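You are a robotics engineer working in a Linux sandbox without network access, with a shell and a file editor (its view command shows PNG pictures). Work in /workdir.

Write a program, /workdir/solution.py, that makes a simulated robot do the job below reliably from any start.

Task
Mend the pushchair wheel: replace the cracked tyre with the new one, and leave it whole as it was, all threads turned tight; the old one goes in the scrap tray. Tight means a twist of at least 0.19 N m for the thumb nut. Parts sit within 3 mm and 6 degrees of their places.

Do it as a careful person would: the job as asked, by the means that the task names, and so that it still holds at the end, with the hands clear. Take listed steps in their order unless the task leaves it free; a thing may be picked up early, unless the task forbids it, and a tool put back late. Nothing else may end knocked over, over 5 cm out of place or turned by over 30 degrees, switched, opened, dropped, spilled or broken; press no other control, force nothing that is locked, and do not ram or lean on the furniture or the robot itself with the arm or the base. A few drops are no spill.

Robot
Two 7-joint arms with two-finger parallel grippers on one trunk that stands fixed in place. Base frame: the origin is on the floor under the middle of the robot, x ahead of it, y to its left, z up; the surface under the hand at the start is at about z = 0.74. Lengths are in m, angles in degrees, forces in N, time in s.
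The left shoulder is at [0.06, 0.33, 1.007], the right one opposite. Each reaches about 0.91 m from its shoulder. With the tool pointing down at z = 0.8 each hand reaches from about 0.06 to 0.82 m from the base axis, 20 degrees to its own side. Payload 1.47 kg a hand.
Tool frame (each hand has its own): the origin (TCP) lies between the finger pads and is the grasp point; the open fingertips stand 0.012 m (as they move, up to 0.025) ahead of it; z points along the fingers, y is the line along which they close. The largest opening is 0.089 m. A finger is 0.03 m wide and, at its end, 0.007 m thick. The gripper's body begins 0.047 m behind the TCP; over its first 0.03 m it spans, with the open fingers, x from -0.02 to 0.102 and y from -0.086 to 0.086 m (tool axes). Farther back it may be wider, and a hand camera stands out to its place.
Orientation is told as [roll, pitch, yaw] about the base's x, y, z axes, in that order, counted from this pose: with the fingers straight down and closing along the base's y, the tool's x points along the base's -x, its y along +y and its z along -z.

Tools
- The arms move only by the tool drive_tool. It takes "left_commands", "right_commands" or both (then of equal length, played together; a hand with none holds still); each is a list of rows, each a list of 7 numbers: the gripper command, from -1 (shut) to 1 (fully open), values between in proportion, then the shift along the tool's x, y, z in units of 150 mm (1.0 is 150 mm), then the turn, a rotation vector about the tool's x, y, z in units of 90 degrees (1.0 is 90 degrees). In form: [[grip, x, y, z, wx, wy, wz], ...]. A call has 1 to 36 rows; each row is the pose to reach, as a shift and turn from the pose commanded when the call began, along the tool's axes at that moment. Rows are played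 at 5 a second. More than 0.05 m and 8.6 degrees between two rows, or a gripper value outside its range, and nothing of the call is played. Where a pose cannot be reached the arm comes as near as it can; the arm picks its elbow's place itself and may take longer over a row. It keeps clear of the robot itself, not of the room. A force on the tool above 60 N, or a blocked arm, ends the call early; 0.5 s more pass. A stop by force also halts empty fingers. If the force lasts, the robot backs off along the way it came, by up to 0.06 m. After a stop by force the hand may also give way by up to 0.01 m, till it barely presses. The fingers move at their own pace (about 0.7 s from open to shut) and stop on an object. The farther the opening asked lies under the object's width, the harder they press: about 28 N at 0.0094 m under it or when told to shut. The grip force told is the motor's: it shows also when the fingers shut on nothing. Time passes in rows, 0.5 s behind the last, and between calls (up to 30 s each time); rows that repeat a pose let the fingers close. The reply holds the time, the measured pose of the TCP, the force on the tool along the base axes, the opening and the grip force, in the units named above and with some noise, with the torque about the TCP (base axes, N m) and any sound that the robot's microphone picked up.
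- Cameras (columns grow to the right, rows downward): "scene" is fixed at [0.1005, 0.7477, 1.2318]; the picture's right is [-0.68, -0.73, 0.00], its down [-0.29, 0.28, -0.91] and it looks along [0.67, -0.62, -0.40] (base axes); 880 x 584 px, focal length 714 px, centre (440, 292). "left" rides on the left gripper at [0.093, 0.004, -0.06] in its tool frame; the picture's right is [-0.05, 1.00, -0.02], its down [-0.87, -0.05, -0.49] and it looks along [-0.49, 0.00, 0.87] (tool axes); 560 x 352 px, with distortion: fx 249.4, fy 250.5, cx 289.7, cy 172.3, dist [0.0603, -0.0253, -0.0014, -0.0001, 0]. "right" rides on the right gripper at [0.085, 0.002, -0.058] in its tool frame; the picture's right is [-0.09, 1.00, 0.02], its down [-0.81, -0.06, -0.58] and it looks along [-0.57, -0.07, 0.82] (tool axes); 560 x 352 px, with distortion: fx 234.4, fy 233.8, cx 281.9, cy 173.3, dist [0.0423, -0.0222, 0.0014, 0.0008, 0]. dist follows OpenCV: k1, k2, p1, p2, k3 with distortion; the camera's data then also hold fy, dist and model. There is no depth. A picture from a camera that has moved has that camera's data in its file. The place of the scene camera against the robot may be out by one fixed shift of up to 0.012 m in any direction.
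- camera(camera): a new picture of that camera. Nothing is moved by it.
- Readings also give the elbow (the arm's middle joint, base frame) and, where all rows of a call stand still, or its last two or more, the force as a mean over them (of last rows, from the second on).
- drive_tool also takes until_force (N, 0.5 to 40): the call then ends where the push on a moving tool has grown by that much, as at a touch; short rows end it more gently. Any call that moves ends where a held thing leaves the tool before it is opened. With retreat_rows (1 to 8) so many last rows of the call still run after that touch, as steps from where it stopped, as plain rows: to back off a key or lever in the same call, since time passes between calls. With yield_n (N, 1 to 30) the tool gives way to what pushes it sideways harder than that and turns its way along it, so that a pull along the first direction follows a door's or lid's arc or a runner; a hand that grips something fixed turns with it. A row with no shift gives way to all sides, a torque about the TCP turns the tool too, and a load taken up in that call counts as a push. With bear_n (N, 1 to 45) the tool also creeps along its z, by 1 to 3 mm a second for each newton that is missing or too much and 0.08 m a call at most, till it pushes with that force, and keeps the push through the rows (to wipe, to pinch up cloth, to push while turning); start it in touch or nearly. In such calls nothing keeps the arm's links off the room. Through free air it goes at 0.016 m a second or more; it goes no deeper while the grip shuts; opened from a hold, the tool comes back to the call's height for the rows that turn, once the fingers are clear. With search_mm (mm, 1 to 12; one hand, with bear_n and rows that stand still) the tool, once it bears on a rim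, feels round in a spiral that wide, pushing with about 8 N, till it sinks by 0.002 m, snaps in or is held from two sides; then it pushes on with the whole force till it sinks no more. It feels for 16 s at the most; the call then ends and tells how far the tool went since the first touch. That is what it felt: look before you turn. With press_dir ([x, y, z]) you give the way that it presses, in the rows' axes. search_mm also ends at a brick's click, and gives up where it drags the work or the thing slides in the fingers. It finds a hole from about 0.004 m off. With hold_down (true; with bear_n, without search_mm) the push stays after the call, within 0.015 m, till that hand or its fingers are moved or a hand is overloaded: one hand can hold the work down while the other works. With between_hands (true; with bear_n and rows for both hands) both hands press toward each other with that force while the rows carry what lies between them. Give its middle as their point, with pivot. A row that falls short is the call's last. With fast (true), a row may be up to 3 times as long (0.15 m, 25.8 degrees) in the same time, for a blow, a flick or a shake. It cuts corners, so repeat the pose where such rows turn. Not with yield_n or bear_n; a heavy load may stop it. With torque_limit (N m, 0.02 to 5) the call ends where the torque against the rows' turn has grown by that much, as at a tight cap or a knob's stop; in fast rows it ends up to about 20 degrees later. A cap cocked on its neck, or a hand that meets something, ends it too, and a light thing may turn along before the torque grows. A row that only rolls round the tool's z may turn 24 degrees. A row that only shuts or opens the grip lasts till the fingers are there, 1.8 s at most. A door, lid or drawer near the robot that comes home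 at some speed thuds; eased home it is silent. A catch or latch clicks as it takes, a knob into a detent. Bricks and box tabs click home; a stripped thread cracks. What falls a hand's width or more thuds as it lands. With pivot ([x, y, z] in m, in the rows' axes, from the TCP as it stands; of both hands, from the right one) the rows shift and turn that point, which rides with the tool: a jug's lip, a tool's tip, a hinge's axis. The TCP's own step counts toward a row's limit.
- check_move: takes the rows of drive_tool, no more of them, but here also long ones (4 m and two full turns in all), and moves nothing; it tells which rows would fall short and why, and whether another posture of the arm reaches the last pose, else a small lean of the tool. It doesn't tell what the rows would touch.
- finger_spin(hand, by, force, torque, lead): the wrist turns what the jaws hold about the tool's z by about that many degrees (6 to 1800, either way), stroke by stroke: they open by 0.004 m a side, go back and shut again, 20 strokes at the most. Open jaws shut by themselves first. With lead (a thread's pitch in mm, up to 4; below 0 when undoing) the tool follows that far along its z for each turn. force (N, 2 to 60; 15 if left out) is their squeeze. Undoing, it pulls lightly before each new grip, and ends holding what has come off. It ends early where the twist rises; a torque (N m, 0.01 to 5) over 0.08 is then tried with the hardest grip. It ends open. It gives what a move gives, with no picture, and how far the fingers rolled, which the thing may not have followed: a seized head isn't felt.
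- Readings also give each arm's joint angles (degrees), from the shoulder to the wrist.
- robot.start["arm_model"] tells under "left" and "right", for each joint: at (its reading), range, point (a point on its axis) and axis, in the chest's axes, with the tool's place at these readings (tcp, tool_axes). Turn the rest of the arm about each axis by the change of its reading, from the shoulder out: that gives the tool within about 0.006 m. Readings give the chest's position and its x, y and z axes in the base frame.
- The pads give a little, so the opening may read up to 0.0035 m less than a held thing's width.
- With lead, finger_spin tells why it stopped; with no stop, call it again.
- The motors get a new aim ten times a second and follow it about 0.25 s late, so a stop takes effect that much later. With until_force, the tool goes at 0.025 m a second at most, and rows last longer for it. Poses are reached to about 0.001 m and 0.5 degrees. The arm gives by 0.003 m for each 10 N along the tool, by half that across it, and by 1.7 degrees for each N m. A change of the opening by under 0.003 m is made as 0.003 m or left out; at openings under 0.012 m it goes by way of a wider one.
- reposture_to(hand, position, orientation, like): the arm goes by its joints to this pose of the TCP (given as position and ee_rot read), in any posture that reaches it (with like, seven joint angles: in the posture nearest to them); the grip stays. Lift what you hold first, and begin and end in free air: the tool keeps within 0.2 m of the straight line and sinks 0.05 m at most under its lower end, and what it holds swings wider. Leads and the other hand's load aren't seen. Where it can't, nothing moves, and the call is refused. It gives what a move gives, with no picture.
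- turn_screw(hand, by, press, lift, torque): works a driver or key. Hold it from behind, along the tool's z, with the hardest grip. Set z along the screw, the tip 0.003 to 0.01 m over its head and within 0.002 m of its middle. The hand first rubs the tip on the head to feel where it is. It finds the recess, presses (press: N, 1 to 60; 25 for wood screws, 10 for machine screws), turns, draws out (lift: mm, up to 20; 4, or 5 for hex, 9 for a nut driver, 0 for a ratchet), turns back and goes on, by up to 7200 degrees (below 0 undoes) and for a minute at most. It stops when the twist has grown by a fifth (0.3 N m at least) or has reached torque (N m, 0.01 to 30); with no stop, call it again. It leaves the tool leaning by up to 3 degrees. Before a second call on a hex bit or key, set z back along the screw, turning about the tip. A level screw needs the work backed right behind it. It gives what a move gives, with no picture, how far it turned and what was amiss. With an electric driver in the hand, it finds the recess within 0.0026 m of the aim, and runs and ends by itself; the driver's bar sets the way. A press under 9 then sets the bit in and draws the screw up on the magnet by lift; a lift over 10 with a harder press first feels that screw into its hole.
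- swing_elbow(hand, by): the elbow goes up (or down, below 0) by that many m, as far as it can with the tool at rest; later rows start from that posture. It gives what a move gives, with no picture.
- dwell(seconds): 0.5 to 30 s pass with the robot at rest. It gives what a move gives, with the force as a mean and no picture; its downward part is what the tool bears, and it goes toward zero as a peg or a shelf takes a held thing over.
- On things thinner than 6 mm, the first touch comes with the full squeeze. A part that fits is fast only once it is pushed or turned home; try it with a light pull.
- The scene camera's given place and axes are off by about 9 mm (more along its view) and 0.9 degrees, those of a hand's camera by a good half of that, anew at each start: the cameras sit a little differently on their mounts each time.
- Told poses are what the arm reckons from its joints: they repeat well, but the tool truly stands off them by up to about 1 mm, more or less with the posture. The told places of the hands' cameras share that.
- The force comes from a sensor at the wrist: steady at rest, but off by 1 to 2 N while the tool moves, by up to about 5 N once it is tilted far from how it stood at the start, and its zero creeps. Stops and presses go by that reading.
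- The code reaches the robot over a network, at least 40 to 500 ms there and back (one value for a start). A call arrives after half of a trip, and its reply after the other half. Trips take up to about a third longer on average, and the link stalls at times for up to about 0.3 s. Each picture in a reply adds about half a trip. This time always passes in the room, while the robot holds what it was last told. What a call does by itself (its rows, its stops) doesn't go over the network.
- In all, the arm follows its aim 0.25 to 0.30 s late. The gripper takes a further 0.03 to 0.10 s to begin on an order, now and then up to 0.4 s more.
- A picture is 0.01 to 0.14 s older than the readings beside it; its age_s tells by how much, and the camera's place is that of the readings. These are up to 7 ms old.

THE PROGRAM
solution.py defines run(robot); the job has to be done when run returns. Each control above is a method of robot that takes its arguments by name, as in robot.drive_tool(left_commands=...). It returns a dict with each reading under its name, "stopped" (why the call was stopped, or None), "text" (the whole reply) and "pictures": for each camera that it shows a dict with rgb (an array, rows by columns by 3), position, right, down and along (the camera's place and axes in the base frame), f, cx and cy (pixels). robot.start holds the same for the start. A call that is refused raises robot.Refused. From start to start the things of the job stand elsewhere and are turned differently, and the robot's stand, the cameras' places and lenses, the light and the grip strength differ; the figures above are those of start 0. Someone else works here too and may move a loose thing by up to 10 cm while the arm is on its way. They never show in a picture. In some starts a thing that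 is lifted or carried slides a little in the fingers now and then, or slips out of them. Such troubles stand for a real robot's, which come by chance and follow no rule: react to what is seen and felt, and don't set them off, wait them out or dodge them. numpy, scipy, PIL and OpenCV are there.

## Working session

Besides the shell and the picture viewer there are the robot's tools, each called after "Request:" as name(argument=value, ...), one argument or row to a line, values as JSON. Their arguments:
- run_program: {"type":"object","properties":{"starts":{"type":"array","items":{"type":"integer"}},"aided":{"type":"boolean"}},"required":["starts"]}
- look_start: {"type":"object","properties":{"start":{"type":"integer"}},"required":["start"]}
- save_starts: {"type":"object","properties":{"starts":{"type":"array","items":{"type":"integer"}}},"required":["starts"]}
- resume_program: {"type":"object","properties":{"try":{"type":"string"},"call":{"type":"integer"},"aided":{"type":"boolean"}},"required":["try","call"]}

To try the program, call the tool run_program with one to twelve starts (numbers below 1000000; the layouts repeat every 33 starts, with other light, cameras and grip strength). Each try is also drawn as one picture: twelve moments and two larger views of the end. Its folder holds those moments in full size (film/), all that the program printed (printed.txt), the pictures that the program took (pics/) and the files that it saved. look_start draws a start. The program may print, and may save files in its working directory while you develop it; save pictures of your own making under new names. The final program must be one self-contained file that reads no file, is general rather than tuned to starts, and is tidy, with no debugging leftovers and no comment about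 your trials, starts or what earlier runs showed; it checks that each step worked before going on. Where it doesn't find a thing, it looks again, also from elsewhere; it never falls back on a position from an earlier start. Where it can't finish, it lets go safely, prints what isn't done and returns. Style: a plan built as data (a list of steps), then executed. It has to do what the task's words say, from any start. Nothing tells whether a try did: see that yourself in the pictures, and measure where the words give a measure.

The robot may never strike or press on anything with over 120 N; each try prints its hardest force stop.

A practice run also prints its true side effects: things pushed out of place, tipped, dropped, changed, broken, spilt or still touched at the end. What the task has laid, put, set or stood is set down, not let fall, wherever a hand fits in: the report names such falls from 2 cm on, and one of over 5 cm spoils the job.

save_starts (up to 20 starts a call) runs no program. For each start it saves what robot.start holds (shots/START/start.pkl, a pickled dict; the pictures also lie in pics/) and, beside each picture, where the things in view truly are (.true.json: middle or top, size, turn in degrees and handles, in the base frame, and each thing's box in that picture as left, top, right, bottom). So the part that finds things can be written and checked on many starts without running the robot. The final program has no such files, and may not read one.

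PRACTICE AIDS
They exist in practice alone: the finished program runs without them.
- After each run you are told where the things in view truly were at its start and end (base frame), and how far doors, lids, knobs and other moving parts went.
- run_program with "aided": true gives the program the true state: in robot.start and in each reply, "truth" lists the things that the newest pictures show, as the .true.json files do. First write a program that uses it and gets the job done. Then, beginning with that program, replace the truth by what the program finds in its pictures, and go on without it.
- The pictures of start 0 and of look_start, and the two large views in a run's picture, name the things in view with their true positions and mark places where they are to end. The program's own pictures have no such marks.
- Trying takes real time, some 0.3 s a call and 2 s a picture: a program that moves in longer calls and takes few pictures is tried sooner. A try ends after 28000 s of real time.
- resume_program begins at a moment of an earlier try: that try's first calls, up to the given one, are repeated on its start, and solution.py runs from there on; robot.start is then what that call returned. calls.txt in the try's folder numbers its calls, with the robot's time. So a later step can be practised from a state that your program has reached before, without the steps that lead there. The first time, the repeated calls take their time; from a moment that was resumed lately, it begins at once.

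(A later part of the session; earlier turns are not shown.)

```bash
cd /workdir/dev; cat vision.py things.py
```

```text
# ---------------------------------------------------------------- seeing

Sighting = namedtuple("Sighting", "share foot axes")
UNSEEN = Sighting(0.0, None, None)
EDGE_ON = 0.3  # what faces the camera less than this looks like any pair of lines
NEAR, FAR = (5, 3, 2, 1.5), (12, 8, 5, 3, 2, 1.5, 1.5)  # how many pixels off a contour edges are sought, round by round


def sample(image, pixels, border=cv2.BORDER_REPLICATE):
    flat = np.clip(pixels, -9, 2000).astype(np.float32).reshape(-1, 2)
    grid = np.resize(flat, (len(flat) // 1000 + 1, 1000, 2))
    values = cv2.remap(image, grid, None, cv2.INTER_LINEAR, borderMode=border)
    return values.reshape(-1, *image.shape[2:])[:len(flat)].reshape(pixels.shape[:-1] + image.shape[2:])


def doubled(directions):
    """Unit vectors at twice the angles, so that opposite directions become the same."""
    x, y = directions.T
    return np.stack([x * x - y * y, 2 * x * y], -1)


class View:
    """A picture with its camera and, for a hand's camera, the pose and the opening of that hand."""

    def __init__(self, picture, hand=None, mount=np.zeros(6)):
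        self.picture, self.hand, self.tyre_in_hand = picture, hand, None
        self.rgb = np.asarray(picture["rgb"], np.float32)
        red, green, blue = np.moveaxis(cv2.GaussianBlur(self.rgb, (0, 0), 0.7), -1, 0)
        self.channels = np.dstack([(red + green + blue) / 3, 0.9 * (red - green), 0.9 * ((red + green) / 2 - blue)])
        u, _, v = np.linalg.svd(np.array([picture["right"], picture["down"], picture["along"]], float))
        self.told_axes = u @ v
        self.directions = self.edge_directions(0.8)
        self.remount(mount)

    def remount(self, mount):
        """Corrects the told camera by a shift and a turn in its own axes."""
        self.position = np.asarray(self.picture["position"], float) + self.told_axes.T @ mount[:3]
        self.axes = turned(mount[3:]) @ self.told_axes

    def project(self, points):
        local = (points - self.position) @ self.axes.T
        depth = np.maximum(local[..., 2], 1e-3)
        x, y = local[..., 0] / depth, local[..., 1] / depth
        if "dist" in self.picture:
            k1, k2, p1, p2 = self.picture["dist"][:4]
            r2 = np.minimum(x * x + y * y, 2.5)
            radial = 1 + k1 * r2 + k2 * r2 * r2
            x, y = (x * radial + 2 * p1 * x * y + p2 * (r2 + 2 * x * x),
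                    y * radial + p1 * (r2 + 2 * y * y) + 2 * p2 * x * y)
        f = self.picture["f"]
        return np.stack([f * x + self.picture["cx"], self.picture.get("fy", f) * y + self.picture["cy"]], -1) - 0.5

    def normals(self, points, tangents):
        return unit(self.project(points + 1e-4 * tangents) - self.project(points)) @ [[0, 1], [-1, 0]]

    def facing(self, feet, axes):
        """How squarely things in this attitude show their top (1) or their underside (-1)."""
        return unit(self.position - feet) @ axes[:, 2]

    def shows(self, points):
        """Which points lie in the picture, and behind neither the fingers nor a tyre that they hold."""
        pixels = self.project(points)
        height, width = self.rgb.shape[:2]
        seen = ((pixels >= 3) & (pixels <= [width - 4, height - 4])).all(-1)
        if self.hand:
            place, axes, gap = self.hand
            start, eye = (points - place) @ axes, (self.position - place) @ axes
            inverse = 1 / (eye - start + 1e-12)
            for side in (-1, 1):
                for wide, inner, outer, short in ((0.0165, -0.0003, 0.010, -0.001), (0.0165, -0.0003, 0.018, 0.008),
                                                  (0.019, -0.012, 0.045, 0.042)):
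                    a = (np.array([-wide, side * (gap / 2 + inner), -0.06]) - start) * inverse
                    b = (np.array([wide, side * (gap / 2 + outer), tip_length(gap) - short]) - start) * inverse
                    enter, leave = np.minimum(a, b).max(-1), np.maximum(a, b).min(-1)
                    seen &= ~((leave > enter) & (leave > 0) & (enter < 1))
        if self.tyre_in_hand:
            foot, axes = self.tyre_in_hand
            near, far = ray_radii((points - foot) @ axes, (self.position - foot) @ axes, 0, 0.03)
            seen &= (near > 0.072) | (far < 0.048)
        return seen

    def coloured(self, hue=(-180, 180), saturation=(0, 1), value=(0, 1)):
        """A mask of the pixels whose colour lies in these ranges."""
        h, s, v = np.moveaxis(cv2.cvtColor(cv2.GaussianBlur(self.rgb, (0, 0), 1) / 255, cv2.COLOR_RGB2HSV), -1, 0)
        inside = [(low <= x) & (x <= high) for x, (low, high) in ((wrap(h), hue), (s, saturation), (v, value))]
        return np.all(inside, axis=0).astype(np.float32)

    def edge_directions(self, blur):
        """Per pixel, the doubled direction across the edge, short where the edge is faint."""
        across, down = (cv2.Sobel(self.channels, cv2.CV_32F, *order, scale=1 / 8) for order in ((1, 0), (0, 1)))
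        tensor = np.dstack([(across ** 2 - down ** 2).sum(-1), (2 * across * down).sum(-1)])
        tensor = cv2.GaussianBlur(tensor, (0, 0), blur)
        return tensor / (np.linalg.norm(tensor, axis=-1, keepdims=True) + 4.0)

    def find_edges(self, pixels, normals, span):
        """Per pixel, of the strongest colour edge along its normal: how far off, how strong, how well in line."""
        offsets = np.arange(-span - 1.0, span + 1.01, 0.5)
        along = normals @ [[0, 1], [-1, 0]]
        lines = pixels[:, None] + offsets[None, :, None] * normals[:, None]
        profile = sum(sample(self.channels, lines + k * along[:, None]) for k in (-1, 0, 1)) / 3
        slope = np.linalg.norm(profile[:, 2:] - profile[:, :-2], axis=-1)
        offsets, middle, before, after = offsets[2:-2], slope[:, 1:-1], slope[:, :-2], slope[:, 2:]
        peaks = (middle >= before) & (middle > after)
        rows, best = np.arange(len(pixels)), np.argmax(peaks * middle * np.exp(-0.7 * (offsets / span) ** 2), 1)
        a, b, c = before[rows, best], middle[rows, best], after[rows, best]
        found = offsets[best] + np.clip(0.25 * (a - c) / np.minimum(a - 2 * b + c, -1e-6), -0.25, 0.25)
        in_line = (unit(sample(self.directions, pixels + found[:, None] * normals)) * doubled(normals)).sum(-1)
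        return found, b * peaks[rows, best], in_line


@dataclass(frozen=True, eq=False)
class Round:
    """A turned shape in its own axes, with its foot at the origin.

    top and circles are (radius, height): where its colour shows, and its edges. drums, which hide what
    lies behind them, and the bore are (radius, bottom, top). tread is (ring radius, tube radius, height).
    """

    top: tuple
    circles: list
    drums: list = ()
    bore: tuple = None
    tread: tuple = None

    @property
    def face(self):
        return ring(*self.top, 8)

    def contour(self, eye):
        """Points and tangents of the edges that an eye at this place sees."""
        points, tangents = [], []
        facing = np.arctan2(eye[1], eye[0])
        for radius, height in self.circles:
            out = ring(1.0, 0.0, int(24 + 1200 * radius), facing)
            points.append(radius * out + height * UP)
            tangents.append(np.cross(UP, out))
        for radius, bottom, top in self.drums:
            spread = np.arccos(min(1.0, radius / max(np.hypot(eye[0], eye[1]), 1e-9)))
            heights = np.arange(bottom + 0.002, top - 0.001, 0.002)
            if spread > 0.8 and (radius, bottom) in self.circles:
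                for angle in (facing - spread, facing + spread):
                    points.append(radius * heading(np.degrees(angle)) + heights[:, None] * UP)
                    tangents.append(np.tile(UP, (len(heights), 1)))
        inner = sum(map(len, points))
        if self.tread:
            radius, tube, height = self.tread
            out = ring(1.0, 0.0, 110)
            sight = eye - radius * out - height * UP
            across, upward = (sight * out).sum(-1), sight[:, 2]
            graze = np.arctan2(upward, across) - np.arccos(np.minimum(1.0, tube / np.hypot(across, upward)))
            points.append((radius + tube * np.cos(graze))[:, None] * out + np.outer(height + tube * np.sin(graze), UP))
            tangents.append(np.gradient(points[-1], axis=0))
        points, tangents = np.vstack(points), np.vstack(tangents)
        seen = np.ones(len(points), bool)
        for radius, bottom, top in self.drums:
            seen &= ray_radii(points, eye, bottom, top)[0] > radius - 0.0002
        if self.bore:
            seen[:inner] &= ray_radii(points[:inner], eye, *self.bore[1:])[1] < self.bore[0] + 0.0002
        return points[seen], unit(tangents[seen])


class Square:
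    """A square tray with round corners; points is its top edge."""

    def __init__(self, half, corner, height):
        straight = np.linspace(corner - half, half - corner, 30)
        angles = np.linspace(0, np.pi / 2, 7)[1:-1]
        quarter = np.vstack([np.stack([half + 0 * straight, straight], -1),
                             half - corner + corner * np.stack([np.cos(angles), np.sin(angles)], -1)])
        flat = np.vstack([quarter @ np.linalg.matrix_power([[0, 1], [-1, 0]], k) for k in range(4)])
        self.points = np.column_stack([flat, np.full(len(flat), height)])
        self.tangents = unit(np.roll(self.points, -1, 0) - np.roll(self.points, 1, 0))
        self.face = ring(0.85 * half, height / 2, 12)

    def contour(self, eye):
        """The outline: the top edge of the walls that face away from the eye, the bottom edge of the others."""
        facing = ((eye - self.points) * np.cross(self.tangents, UP)).sum(-1) > 0
        return np.where(facing[:, None], self.points * [1, 1, 0], self.points), self.tangents


def match_contours(views, shape, pose_of, slack, spans, mount_of=None):
    """Fits numbers, which pose_of turns into a foot and axes, so that the shape's contour meets the edges.

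    slack tells how far each number may stray from nought. Returns the numbers and the share of the
    contour that lies on an edge.
    """
    slack = np.array(slack, float)
    numbers, share = np.zeros(len(slack)), 0.0

    def posed(values):
        for view in views if mount_of else ():
            view.remount(mount_of(values))
        return pose_of(values)

    def misses(values):
        foot, axes = posed(values)
        return np.concatenate([(view.project(foot + points @ axes.T) * normals).sum(-1) - targets
                               for view, points, normals, targets, _ in marks])

    for span in spans:
        foot, axes = posed(numbers)
        marks = []
        for view in views:
            points, tangents = shape.contour((view.position - foot) @ axes)
            seen = view.shows(foot + points @ axes.T)
            if seen.sum() < max(15, 0.3 * len(seen)):
                return numbers, 0.0
            points, tangents = points[seen], tangents[seen]
            pixels = view.project(foot + points @ axes.T)
            normals = view.normals(foot + points @ axes.T, tangents @ axes.T)
            offsets, *quality = view.find_edges(pixels, normals, span)
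            marks.append((view, points, normals, (pixels * normals).sum(-1) + offsets, quality))
        strength, in_line = np.hstack([quality for *_, quality in marks])
        for _ in range(3):
            miss = misses(numbers)
            slopes = np.stack([(misses(numbers + step) - miss) / 1e-5 for step in 1e-5 * np.eye(len(slack))], -1)
            weights = np.clip(strength / 8 - 0.15, 0, 1) / (1 + (miss / (0.4 * span)) ** 2) ** 2
            numbers = numbers - np.linalg.solve(slopes.T @ (weights[:, None] * slopes) + np.diag(slack ** -2),
                                                slopes.T @ (weights * miss) + numbers / slack ** 2)
        pixels_per_metre = views[0].picture["f"] / np.linalg.norm(views[0].position - foot)
        close = np.abs(misses(numbers)) < max(0.9, 0.0006 * pixels_per_metre)
        share = float(np.mean(close & (strength > np.where(in_line > 0.3, 1.5, 4.0))))
    return numbers, share


def fit_pose(view, shape, foot, axes, slack, frame=UPRIGHT, spans=NEAR):
    """Refines a pose; slack holds three shifts and three turns (radians) along the frame's axes."""
    def pose_of(numbers):
        return foot + frame @ numbers[:3], turned(frame @ numbers[3:]) @ axes

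    numbers, share = match_contours([view], shape, pose_of, np.maximum(slack, 1e-5), spans)
    return Sighting(share, *pose_of(numbers))


def where_coloured(view, mask, feet, face):
    """The feet at which five or more of the face's points show the mask's colour."""
    misses = np.zeros(len(feet))
    for point in face:
        misses += 1 - sample(mask, view.project(feet + point), cv2.BORDER_CONSTANT)
        feet, misses = (kept[misses < len(face) - 4.2] for kept in (feet, misses))
    return feet


def search(view, shape, colour, feet, slack, attitudes=(UPRIGHT,), frame=UPRIGHT, coarse=False):
    """Tries the shape at all these feet where its colour shows, and refines the likeliest poses."""
    blur, stride, kept, spans = (2.5, 3, 16, FAR) if coarse else (0.8, 1, 4, NEAR)
    mask, directions, likely = view.coloured(**colour), view.edge_directions(blur), []
    for axes in attitudes:
        places = where_coloured(view, mask, feet, shape.face @ axes.T)
        places = places[np.abs(view.facing(places, axes)) > EDGE_ON]
        tiles = np.floor(places[:, :2] / 0.05) @ [1, 1000]
        for tile in (places[tiles == number] for number in np.unique(tiles)):
            points, tangents = (v[::stride] @ axes.T for v in shape.contour((view.position - tile.mean(0)) @ axes))
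            edges = sample(directions, view.project(tile[:, None] + points), cv2.BORDER_CONSTANT)
            scores = (edges * doubled(view.normals(tile.mean(0) + points, tangents))).sum(-1).mean(-1)
            likely.append(Sighting(scores.max(), tile[scores.argmax()], axes))
    likely.sort(key=lambda sighting: -sighting.share)
    return best_of(fit_pose(view, shape, foot, axes, slack, frame, spans)
                   for score, foot, axes in likely[:kept] if score > 0.12)


def best_of(sightings):
    return max(sightings, key=lambda sighting: sighting.share, default=UNSEEN)


def spoke_angle(views, foot):
    """The bearing of the outer rim's six spokes, from the edges that run out from its middle."""
    points = np.concatenate([ring(radius, 0.02, 240) for radius in np.arange(0.024, 0.044, 0.002)])
    wave, total = np.exp(6j * np.arctan2(points[:, 1], points[:, 0])), 0
    for view in views:
        light = sample(view.channels, view.project(foot + points))[:, 0].reshape(-1, 240)
        edges = np.minimum(np.abs(np.roll(light, 1, 1) - np.roll(light, -1, 1)), 12).ravel()
        seen = view.shows(foot + points) & (ray_radii(points, view.position - foot, 0.018, 0.072)[0] > 0.022)
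        total += (edges[seen] - edges[seen].mean()) @ wave[seen] if seen.any() else 0
    return float(np.degrees(np.angle(total)) / 6)


class TableMap:
    """Where a picture shows bare table, apart from the known (foot, radius) things, and where clutter."""

    PITCH = 0.01

    def __init__(self, view, middle, known):
        self.cells = level_grid(middle, 0.5, self.PITCH)
        colours = sample(cv2.GaussianBlur(view.rgb, (0, 0), 1.5), view.project(self.cells)) + 1
        light, tint = np.log(colours.sum(-1)), colours / colours.sum(-1, keepdims=True)
        seen = view.shows(self.cells)
        taken = np.any([apart(self.cells, foot) < radius for foot, radius in known], axis=0)
        usual = seen & ~taken & (apart(self.cells, middle) < 0.3) & (self.cells[:, 0] < middle[0])
        odd = seen & ~taken & ((np.linalg.norm(tint - np.median(tint[usual], 0), axis=-1) > 0.035)
                               | (np.abs(light - np.median(light[usual])) > 0.55))
        side = int(np.sqrt(len(self.cells)))
        odd = binary_opening(odd.reshape(side, side), np.ones((2, 2)))
        self.room = self.PITCH * distance_transform_edt(seen.reshape(side, side) & ~odd).ravel()
        heights = np.minimum(0.015 + 1.5 * self.PITCH * distance_transform_edt(odd)[odd], 0.27)
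        self.clutter = self.cells[odd.ravel()] + heights[:, None] * UP


# ---------------------------------------------------------------- the things

AXLE_TOP = 0.124
STAND = [(0.015, 0.088), (0.058, 0.055), (AXLE_TOP, 0.012)]  # (top, radius) of its plate, the inner rim and the axle
THREAD_PITCH_MM = 1.5
TRAY_FLOOR = 0.004
CAP_WALL = 0.0318  # its height without the dome

RED = dict(hue=(-28, 24), saturation=(0.45, 1), value=(0.1, 1))
ORANGE = dict(hue=(5, 42), saturation=(0.5, 1), value=(0.2, 1))
BRASS = dict(hue=(20, 70), saturation=(0.4, 1))
GREY = dict(saturation=(0, 0.42), value=(0.12, 1))
BLACK = dict(value=(0, 0.32))


@dataclass(frozen=True, eq=False)
class Part:
    name: str
    shape: Round
    colour: dict
    radius: float
    height: float
    seat: float  # of its foot over the table, on the finished wheel
    width: float  # between the fingers that hold it
    opening: float  # of the fingers that go round it
    depth: float  # of its foot under the TCP
    offset: float = 0.0  # of its axis beside the TCP: a tyre is taken by its wall
    entry: float = AXLE_TOP  # of its foot over the table, where it begins to slide on
    proud: float = 0.0  # over its seat, until it is turned or pressed home

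    @property
    def large(self):
        return self.radius > 0.05

    def droop(self, axes):
        """How far its lowest point lies under its foot in this attitude."""
        return self.radius * np.hypot(*axes[:2, 2]) + self.height * max(-axes[2, 2], 0.0)


def bush(radius, height):
    return Round(((radius + 0.0053) / 2, height), [(r, z) for r in (radius, 0.0053) for z in (0, height)],
                 drums=[(radius, 0, height)])


CAP_SHAPE = Round((0.012, 0.034), [(0.02, 0), (0.02, CAP_WALL)], drums=[(0.02, 0, CAP_WALL)])
RIM_SHAPE = Round((0.035, 0.018), [(0.055, 0.018), (0.0135, 0.032), (0.0053, 0.032)], drums=[(0.0135, 0.018, 0.032)])
TYRE_SHAPE = Round((0.061, 0.028), [(0.05, 0.0013), (0.05, 0.028)], bore=(0.05, 0.0013, 0.028),
                   tread=(0.0575, 0.015, 0.0156))
WHEEL_SHAPE = Round((0.012, 0.129), [(0.055, 0.078), (0.02, 0.095), (0.02, 0.1268)],
                    drums=[(0.02, 0.095, 0.1268), (0.055, 0.06, 0.078)], tread=(0.0575, 0.015, 0.0596))
FLANGE_SHAPE = Round((0.035, 0.078), [(0.055, 0.078)], drums=[(0.022, 0.092, 0.132)])
TRAY_SHAPE = Square(0.0993, 0.018, 0.0272)

CAP = Part("hub cap", CAP_SHAPE, RED, 0.02, 0.036, seat=0.095, width=0.0395, opening=0.06, depth=0.028, proud=0.002)
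NUT = Part("thumb nut", bush(0.0148, 0.014), BRASS, 0.015, 0.014, seat=0.102, width=0.0285, opening=0.045,
           depth=0.027, proud=0.009)
SPACER = Part("spacer", bush(0.011, 0.01), GREY, 0.011, 0.01, seat=0.092, width=0.0215, opening=0.04, depth=0.0275)
RIM = Part("outer rim", RIM_SHAPE, GREY, 0.055, 0.032, seat=0.06, width=0.027, opening=0.042, depth=0.0485)
OLD_TYRE, NEW_TYRE = (Part(name, TYRE_SHAPE, colour, 0.072, 0.03, seat=0.044, width=0.0215, opening=0.04,
                           depth=0.0475, offset=0.0588, entry=0.058)
                      for name, colour in (("cracked tyre", GREY), ("new tyre", BLACK)))
```

```bash
cd /workdir/dev; sed -n 1,400p job.py
```

```text
# ---------------------------------------------------------------- the work

TOLD_TABLE = 0.74
TRAVEL_HEIGHT = 0.185
WORKING_TURN = -60  # of the hand against the arm's bearing: the camera is then on the robot's side
SURE, FAIR = 0.6, 0.45  # the share of a contour that has to lie on edges: anywhere, and in a known place
TOPPLED = 45  # the lean from which on a part has to be stood up again
LYING = [tipped(toward, 90) for toward in range(0, 360, 15)]
PITCHES = (-22, 48)  # between which the hand keeps clear of the table
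ROUGH = [0.01, 0.01, 0.01, 0, 0, 0]  # the slack of a first fit
TIGHT = 0.3  # N m
UNSURE_LEVELS = (-0.016, -0.008, 0.0, 0.008, 0.016)  # to try while the table and the cameras are not measured

Hold = namedtuple("Hold", "part foot axes")  # in the tool's axes
Choice = namedtuple("Choice", "place angles drawback", defaults=[0.0])  # of a pose for the hand


class Job:
    """What is known of the work, and the skills that the plan calls. Each step may be begun again."""

    def __init__(self, robot):
        self.robot = robot
        readings = dict(robot.start)
        self.arms = [Arm(robot, side, readings) for side in SHOULDERS]
        self.main = self.arm = self.arms[0]
        self.hub = np.array([0.55, 0.0, TOLD_TABLE])  # where the axle meets the table
        self.map = self.tray = self.hold = self.spokes = None
        self.poses = {}
        self.failed_grasps = []

    # ------------------------------------------------------------ getting about

    @property
    def table(self):
        return self.hub[2]

    @property
    def travel_level(self):
        hanging = self.hold.foot[2] + self.hold.part.droop(self.held_pose()[1]) if self.hold else 0.0
        return self.table + max(TRAVEL_HEIGHT, AXLE_TOP + 0.011 + hanging)

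    def partner(self, arm):
        return next(other for other in self.arms if other is not arm)

    def rise(self):
        if self.arm.aim[2] < self.travel_level - 0.003:
            self.arm.move(at_height(self.arm.aim, self.travel_level), step=0.01 if self.hold else 0.025)

    def travel(self, place, angles, gap=None):
        """Goes up, over everything on the table, and down to a pose."""
        self.rise()
        self.arm.raise_elbow()
        over = at_height(place, max(place[2], self.travel_level))
        self.arm.move(over, place, angles=angles, gap=gap, step=0.03 if self.hold else 0.04, rest=1)

    def hover(self, place, height, turn):
        """Holds the hand over a place, or as near to that as it reaches."""
        place = self.arm.nearest_reached(at_height(place, self.table + height))
        self.travel(place, [0, 0, self.arm.azimuth(place) + turn])

    def stand_aside(self, arm):
        """Lifts a hand high in front of its own shoulder, where its elbow keeps clear of the walls too."""
        self.arm = arm
        self.hover(arm.shoulder + [0.3, 0, 0], 0.5, np.clip(arm.yaw - arm.azimuth(arm.aim), -340, -20))

    def work_with(self, arm):
        if arm is not self.arm:
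            self.stand_aside(self.arm)
            self.arm = arm

    def begin_with(self, arm):
        self.stand_aside(self.partner(arm))
        self.main = self.arm = arm

    # ------------------------------------------------------------ looking

    def look(self):
        arm = self.arm
        picture = self.robot.camera(camera=arm.side)["pictures"][arm.side]
        return View(picture, (arm.place, arm.axes, arm.gap), arm.mount)

    def views_of(self, place, height, spread, first_turn=WORKING_TURN):
        """Pictures of a place, each from somewhere else."""
        limit = max(abs(place[1]), 0.36)
        for turn, aside, higher in ((first_turn, 0, 0), (-20, 1, 0), (-110, -1, 0),
                                    (-190, 0, 0.05), (-270, 0, 0.05), (-350, 0, 0.08)):
            self.hover([place[0], np.clip(place[1] + aside * spread, -limit, limit)], height + higher, turn)
            yield self.look()

    def on_wheel(self, part):
        """Whether the axle runs through the part."""
        foot = self.poses[part].foot
        return apart(foot, self.hub) < max(0.012, 0.85 * part.offset) and foot[2] > self.table + 0.02

    def on_table(self, part):
        _, foot, axes = self.poses[part]
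        return abs(foot[2] - self.table) < 0.003 and lean(axes) < 8 and not self.in_tray(foot, -part.radius / 2)

    def seated(self, part, proud):
        _, foot, axes = self.poses[part]
        return (self.on_wheel(part) and apart(foot, self.hub) < 0.003 and lean(axes) < 4
                and foot[2] < self.table + part.seat + proud + 0.0025)

    def in_tray(self, places, margin):
        return np.abs((places - self.tray.foot) @ self.tray.axes)[..., :2].max(-1) < 0.1 - margin

    def spot_on_axle(self, view, part):
        feet = self.hub + np.arange(part.seat - 0.002, part.entry + 0.004, 0.001)[:, None] * UP
        shape = replace(part.shape, drums=[*part.shape.drums, (0.0056, 0, AXLE_TOP - part.seat)])
        if not part.offset:
            return search(view, shape, part.colour, feet, [0.0003, 0.0003, 0.005, 0.01, 0.01, 0])
        attitudes = [UPRIGHT] + [tipped(toward, 6) for toward in range(0, 360, 45)]
        return search(view, shape, part.colour, self.vacant(part, feet), [0.003, 0.003, 0.005, 0.1, 0.1, 0], attitudes)

    def vacant(self, part, feet):
        """The feet at which a part would not be mistaken for another of its shape."""
        for other, pose in self.poses.items():
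            if other is not part and other.shape is part.shape:
                feet = feet[apart(feet, pose.foot) > 0.03]
        return feet

    def ground(self, view, part, reach):
        """A fine grid on the table and the tray's floor, where the part would show and be large enough."""
        feet = self.vacant(part, level_grid(at_height(self.poses[part].foot, self.table), reach, 0.002))
        feet = feet[np.linalg.norm(feet - view.position, axis=-1) < 38 * part.radius]
        feet = feet[ray_radii(feet - self.hub, view.position - self.hub, 0.0, 0.06)[0] > 0.055]
        feet[self.in_tray(feet, 0.0), 2] += TRAY_FLOOR
        return feet

    def spot_standing(self, view, part, reach, least=SURE):
        feet = self.ground(view, part, reach)
        on_table = search(view, part.shape, part.colour, feet, [0.005, 0.005, 0.0003, 0, 0, 0])
        return best_of(seen for seen, bar in ((on_table, least), (self.spot_on_axle(view, part), FAIR))
                       if seen.share > bar)

    def spot_again(self, view, part, pose):
        slack = [0.003, 0.003, 0.05 * part.radius, 0.03, 0.03, 0.05 * (lean(pose.axes) > TOPPLED)]
        seen = fit_pose(view, part.shape, pose.foot, pose.axes, slack)
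        return seen if seen.share > FAIR else UNSEEN

    def spot_leaning(self, view, part, reach):
        middle = at_height(self.poses[part].foot, self.table)
        feet = self.vacant(part, level_grid(middle, reach, 0.006, np.arange(0, 0.1, 0.02)))
        attitudes = [tipped(toward, by) for by, apart_by in ((0, 360), (15, 60), (30, 30))
                     for toward in range(0, 360, apart_by)]
        seen = search(view, part.shape, part.colour, feet, [0.02] * 3 + [0.3, 0.3, 0], attitudes, coarse=True)
        return seen if seen.share > FAIR and seen.foot[2] > self.table - 0.005 else UNSEEN

    def spot_lying(self, view, part, reach):
        feet = self.ground(view, part, reach) + part.radius * UP
        seen = search(view, part.shape, part.colour, feet, [0.005, 0.005, 0.0005, 0, 0, 0.2], LYING)
        return seen if seen.share > SURE else UNSEEN

    def spot_on_rim(self, view, part, _):
        feet = level_grid(self.hub, 0.06, 0.0015, (0.078,))
        feet = feet[np.abs(apart(feet, self.hub) - 0.04) < 0.02]
        attitudes = LYING[::2] + [UPRIGHT] + [tipped(toward, 15) for toward in range(0, 360, 60)]
        seen = best_of(search(view, part.shape, part.colour, feet + part.droop(axes) * UP,
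                              [0.005, 0.005, 0.002] + [0.1] * 3, [axes]) for axes in attitudes)
        return seen if seen.share > SURE + 0.1 else UNSEEN

    def tell_ends(self, view, seen):
        """The cap's outline is much the same either way round, but its open end is darker than its lip."""
        share, foot, axes = seen
        facing = view.facing(foot + CAP_WALL / 2 * axes[:, 2], axes)
        if abs(facing) < EDGE_ON:
            return UNSEEN
        end = foot + CAP_WALL * axes[:, 2] * (facing > 0)
        inside, lip = (np.median(sample(view.rgb, view.project(end + ring(radius, 0, 24) @ axes.T))[:, 0])
                       for radius in (0.008, 0.0185))
        if (inside < 0.8 * lip) != (facing > 0):
            return seen
        length = np.interp(abs(axes[2, 2]), [0, 1], [CAP_WALL, CAP.height])
        return Sighting(share, foot + length * axes[:, 2], axes * [1, -1, -1])

    def note(self, part, seen):
        """Keeps a sighting; how a round part is turned about its axis is carried over from before."""
        tilt = tipped(bearing(seen.axes[:, 2]), lean(seen.axes))
        self.poses[part] = seen._replace(axes=tilt @ spun(bearing(self.poses[part].axes[:, 0])))

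    def confirmed(self, part, seen):
        """Whether a part is where it was expected, or else shows in its new place from another side as well."""
        if np.linalg.norm(seen.foot - self.poses[part].foot) < 0.015:
            return True
        first = self.arm.yaw - self.arm.azimuth(self.arm.aim)
        for turn in (turn for turn in (-20, -110, -200, -290) if abs(turn - first) > 35):
            self.hover(seen.foot - 0.06 * heading(self.arm.azimuth(seen.foot) + turn), 0.225, turn)
            view = self.look()
            again = self.spot_again(view, part, seen)
            if again.share > SURE and abs(view.facing(seen.foot, seen.axes)) > EDGE_ON:
                return apart(again.foot, seen.foot) < 0.002 + part.radius / 10
        return False

    def locate(self, part):
        ways = [self.spot_standing] + ([self.spot_leaning] if part.large else [self.spot_lying, self.spot_on_rim])
        for nearer, reach, height in ((0.0, 0.13, TRAVEL_HEIGHT), (0.0, 0.45, 0.23), (0.22, 0.45, 0.23)):
            for view in self.views_of(self.poses[part].foot - [nearer, 0, 0], height, reach / 2):
                for spot in ways:
                    seen = spot(view, part, reach)
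                    if seen.share and part is CAP and apart(seen.foot, self.hub) > 0.005:
                        seen = self.tell_ends(view, seen)
                    if seen.share and self.confirmed(part, seen):
                        self.note(part, seen)
                        return self.note_spokes(view) if part is RIM else None
        raise Trouble(f"the {part.name} is not to be seen")

    def note_spokes(self, view):
        pose = self.poses[RIM]
        turn = wrap(spoke_angle([view], pose.foot) - self.spokes - bearing(pose.axes[:, 0]), 60)
        self.poses[RIM] = pose._replace(axes=pose.axes @ spun(turn))

    def spot_tray(self, view, middle, reach):
        attitudes = [spun(angle) for angle in range(0, 90, 5)]
        feet = level_grid(at_height(middle, self.table), reach, 0.004)
        if self.hold:
            view.tyre_in_hand = self.held_pose()
        slack = [0.01, 0.01, 0.001 if self.arm.mount.any() else 0.01, 0, 0, 0.1]
        seen = search(view, TRAY_SHAPE, ORANGE, feet, slack, attitudes)
        if seen.share > SURE + 0.1:
            self.tray = seen._replace(foot=at_height(seen.foot, self.table))
        return seen.share > SURE + 0.1

    def locate_tray(self):
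        if not any(self.spot_tray(view, self.tray.foot, 0.15) for view in self.views_of(self.tray.foot, 0.24, 0.1)):
            raise Trouble("the scrap tray is not to be seen")

    def calibrate(self, shape, colour, crisp_shape, foot):
        """Sees a round thing from all sides, which tells both its foot and how the camera sits on the hand."""
        self.hover(foot, 0.215, -40)
        views = []
        for height, turns in ((0.215, (-40, -160, -280)), (0.16, (-280, -160, -40))):
            for turn in turns:
                place = self.arm.nearest_reached(at_height(foot, self.table + height))
                self.arm.move(place, angles=[0, 0, self.arm.azimuth(foot) + turn], gap=FULL_GAP, rest=2)
                views.append(self.look())
        feet = level_grid(foot, 0.03, 0.0015, np.arange(-0.016, 0.017, 0.004))
        sightings = [search(view, shape, colour, feet, ROUGH) for view in views]
        if sum(seen.share > 0.5 for seen in sightings) < 4:
            raise Trouble("the hand's camera does not show the work clearly")
        start = at_height(np.mean([seen.foot for seen in sightings if seen.share > 0.5], axis=0), foot[2])
        numbers, share = match_contours(views, crisp_shape, lambda n: (start + [n[0], n[1], 0], UPRIGHT),
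                                        [0.01] * 2 + [0.005] * 3 + [0.01] * 3, FAR, mount_of=lambda n: n[2:])
        if share < SURE:
            raise Trouble("the hand camera's pictures do not agree")
        self.arm.mount = numbers[2:]
        return start + [numbers[0], numbers[1], 0], views

    # ------------------------------------------------------------ making room

    def obstacles(self, but=None):
        """Upright drums round all that stands on the table, as rows of x, y, top and radius."""
        drums = [(*(self.hub + top * UP), radius) for top, radius in STAND]
        drums += [(*(self.tray.foot + self.tray.axes @ point), 0.003) for point in TRAY_SHAPE.points]
        drums += [(*(pose.foot + part.shape.top[1] * UP), part.radius)
                  for part, pose in self.poses.items() if part is not but]
        return np.array(drums + [(*point, 0.006) for point in self.map.clutter])

    def yaws(self, place):
        """The yaws that the wrist allows at a place."""
        return self.arm.azimuth(place) + np.arange(-350, 0, 10)

    def roomiest(self, part, choices):
        """The place and angles that leave the hand most room while it handles this part."""
        drums, underside = self.obstacles(but=part), hand_underside(part.opening)
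        drums = drums[apart(drums, choices[0].place) < 0.33]
        if self.hold and self.askew(90):
            # The part will be picked up once more, with the hand leaning the other way.
            underside = np.vstack([underside, underside @ turned(np.radians([0, np.ptp(PITCHES), 0]))])

        def cost(choice):
            place, angles, drawback = choice
            axes = tool_axes(angles)
            points = (place + underside @ axes.T)[:, None]
            room = np.maximum(apart(points, drums) - drums[:, 3], points[..., 2] - drums[:, 2]).min(1, initial=1)
            spare, at_wrist = self.arm.spare_reach([place, place - HAND_LENGTH * axes[:, 2]], self.travel_level)
            cramped = (np.maximum(0.015 - room, 0) ** 2).sum() + max(0.006 - at_wrist, 0)
            twisted = abs(angles[2] - self.arm.azimuth(place) - WORKING_TURN)
            failures = sum(apart(place, where) < 0.015 and np.abs(wrap(how - angles)).max() < 20
                           for where, how in self.failed_grasps)
            stretched = 10 * max(0.1 - spare, 0) + 300 * max(0.01 - spare, 0)
            return drawback + 1e4 * cramped + twisted / 200 + stretched + 15 * failures

        return min(choices, key=cost)[:2]

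    def roomiest_yaw(self, foot):
        return self.roomiest(self.hold.part, [Choice(*self.hand_pose(foot, yaw)) for yaw in self.yaws(foot)])[1][2]

    def free_spot(self, radius, arms, but=None):
        """A bare place near the wheel, well within reach, with room for the fingers round it."""
        cells, drums = self.map.cells, self.obstacles(but)
        usable = (self.map.room > radius) & (apart(cells, self.hub) < 0.4) & ~self.in_tray(cells, 0.0)
        cells, room = cells[usable], self.map.room[usable]
        room = np.minimum(room + 0.015, (apart(cells[:, None], drums) - drums[:, 3]).min(1)) - radius
        spare = np.min([arm.spare_reach(cells, self.table + TRAVEL_HEIGHT) for arm in arms], axis=0)
        far = apart(cells, self.hub)
        merit = 8 * np.minimum(room, 0.05) + 2 * np.minimum(spare, 0.11) - np.abs(far - 0.16)
        merit[(room < 0.012) | (spare < -radius / 2)] = -np.inf
        if not np.isfinite(merit).any():
            raise Trouble("there is no room on the table")
        return at_height(cells[merit.argmax()], self.table)

    # ------------------------------------------------------------ handling

    def held_pose(self):
        return self.arm.place + self.arm.axes @ self.hold.foot, self.arm.axes @ self.hold.axes

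    def leaned(self, place, angles):
        """The hand's angles, leaned so as to bring the wrist nearer where the arm would else fall short."""
        wrist = place - HAND_LENGTH * tool_axes(angles)[:, 2]
        lack = np.clip(0.01 - self.arm.spare_reach(wrist, self.travel_level), 0, 0.07)
        return angles - np.degrees(lack / HAND_LENGTH) * heading(self.arm.azimuth(place) + 90 - angles[2])

    def hand_pose(self, foot, yaw, righted=True):
        """Where the hand has to be for the held part to stand on this place, as nearly upright as it can."""
        def place_for(angles):
            axes = tool_axes(angles)
            return foot + self.hold.part.droop(axes @ self.hold.axes) * UP - axes @ self.hold.foot

        x, y, z = TOOL_DOWN @ self.hold.axes[:, 2] if righted else UP
        level = [*np.clip(np.degrees([np.arcsin(y), -np.arctan2(x, z)]), [-22, PITCHES[0]], [22, PITCHES[1]]), yaw]
        leaned = self.leaned(place_for(level), level)
        return place_for(leaned), leaned

    def askew(self, by=12):
        return lean(TOOL_DOWN @ self.hold.axes) > by

    def gripping(self, part):
        return self.arm.gap > 0.35 * part.width and self.arm.read("finger_force") > 5

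    def require_grip(self):
        if not self.gripping(self.hold.part):
            raise Trouble(f"the {self.hold.part.name} has slipped out of the fingers")

    def check_hold(self):
        """Sees how the part sits in the fingers now. Returns whether that could be made out."""
        self.require_grip()
        part, view, frame = self.hold.part, self.look(), self.arm.axes
        foot, axes = self.held_pose()
        slack = [0.004, 0.001, 0.004, 0.1, 0.1, 0] if part.offset else [0.0007, 0.0002, 0.004, 0.01, 0.04, 0]
        seen = fit_pose(view, part.shape, foot, axes, slack, frame)
        shifts = np.array([(x, 0, z) for x in range(-10, 11) for z in range(-10, 17)]) / 1000 @ frame.T
        sags = (-8, -4, 0, 4, 8) if part.offset else (0,)
        turns = np.radians([(sag, swing, 0) for sag in sags for swing in range(-30, 31, 5)]) @ frame.T
        for enough, wider in ((0.8, 1), (FAIR, 2)):
            if seen.share < enough and (part.large or not self.askew(TOPPLED)):
                slid = search(view, part.shape, part.colour, foot + wider * shifts, slack, turned(wider * turns) @ axes,
                              frame, coarse=wider > 1)
                if slid.share and slid.share > seen.share + 0.08 + 7 * np.linalg.norm(slid.foot - foot):
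                    seen = slid
        if seen.share > FAIR:
            self.hold = Hold(part, (seen.foot - self.arm.place) @ frame, frame.T @ seen.axes)
        return seen.share > FAIR

    def straight_grasps(self, part):
        """The hand's poses that take a part along its axis, or as nearly so as the hand can lean."""
        def place_for(side, angles):
            _, across, along = tool_axes(angles).T
            return pads - side * unit(across - (across @ axis) * axis) - PAD_DEPTH * along

        _, foot, axes = self.poses[part]
        toward, tilt = bearing(axes[:, 2]), lean(axes) if lean(axes) > 4 else 0.0
        axis = tipped(toward, tilt)[:, 2]
        deeper = 0.006 if part.large and tilt > 10 else 0.0
        pads = foot + axis * (part.depth - PAD_DEPTH - deeper)
        for yaw, side in product(self.yaws(foot), {part.offset, -part.offset}):
            x, y, z = tipped(toward - yaw, min(tilt, 20))[:, 2]
            aligned = [-np.degrees(np.arcsin(y)), np.degrees(np.arctan2(x, z)), yaw]
            leaned = self.leaned(place_for(side, aligned), aligned)
            yield Choice(place_for(side, leaned), leaned)

    def slanted_grasps(self, part):
        """The hand's poses that reach under the wheel, or take a toppled part so that it can be tipped upright."""
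        _, foot, axes = self.poses[part]
        yaws, middle = self.yaws(foot), foot + part.height / 2 * axes[:, 2]
        if TOPPLED < lean(axes) < 180 - TOPPLED:
            yaws = yaws.mean() + wrap(bearing(axes[:, 2]) + np.array([0, 180]) - yaws.mean())
        for pitch, yaw in product((PITCHES[0], 0, 20, 40), yaws):
            across, _, along = tool_axes([0, pitch, yaw]).T
            level = foot[2] - part.droop(axes) + 0.002 + 0.015 * abs(across[2]) - tip_length(part.width) * along[2]
            wrong_end = part is CAP and heading(yaw) @ axes[:, 2] > 0.5
            yield Choice(middle + along * (level - middle[2]) / along[2], [0, pitch, yaw],
                         5 + pitch / 20 + 5 * wrong_end)

    def reach_for(self, part):
        """Sets the open fingers round a part, looking again on the way down."""
        before = self.poses[part]
        grasps = list(self.straight_grasps(part)) if lean(before.axes) < TOPPLED or part.large else []
        place, angles = self.roomiest(part, grasps + ([] if part.large else list(self.slanted_grasps(part))))
        self.failed_grasps.append((place, np.array(angles)))
        along = tool_axes(angles)[:, 2]
        straight = along @ before.axes[:, 2] < -0.98
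        back = -along * (part.height + tip_length(part.opening) - part.depth + 0.01 if straight else 0.06)
        self.travel(at_height(place + back, self.travel_level), angles, part.opening)
        if self.arm.feel_down(place + back, 8, step=0.02):
            raise Trouble(f"the hand met something on the way to the {part.name}")
        self.arm.move()
        if self.on_table(part) or self.seated(part, part.proud):
            seen = self.spot_standing(self.look(), part, 0.01, FAIR)
        else:
```

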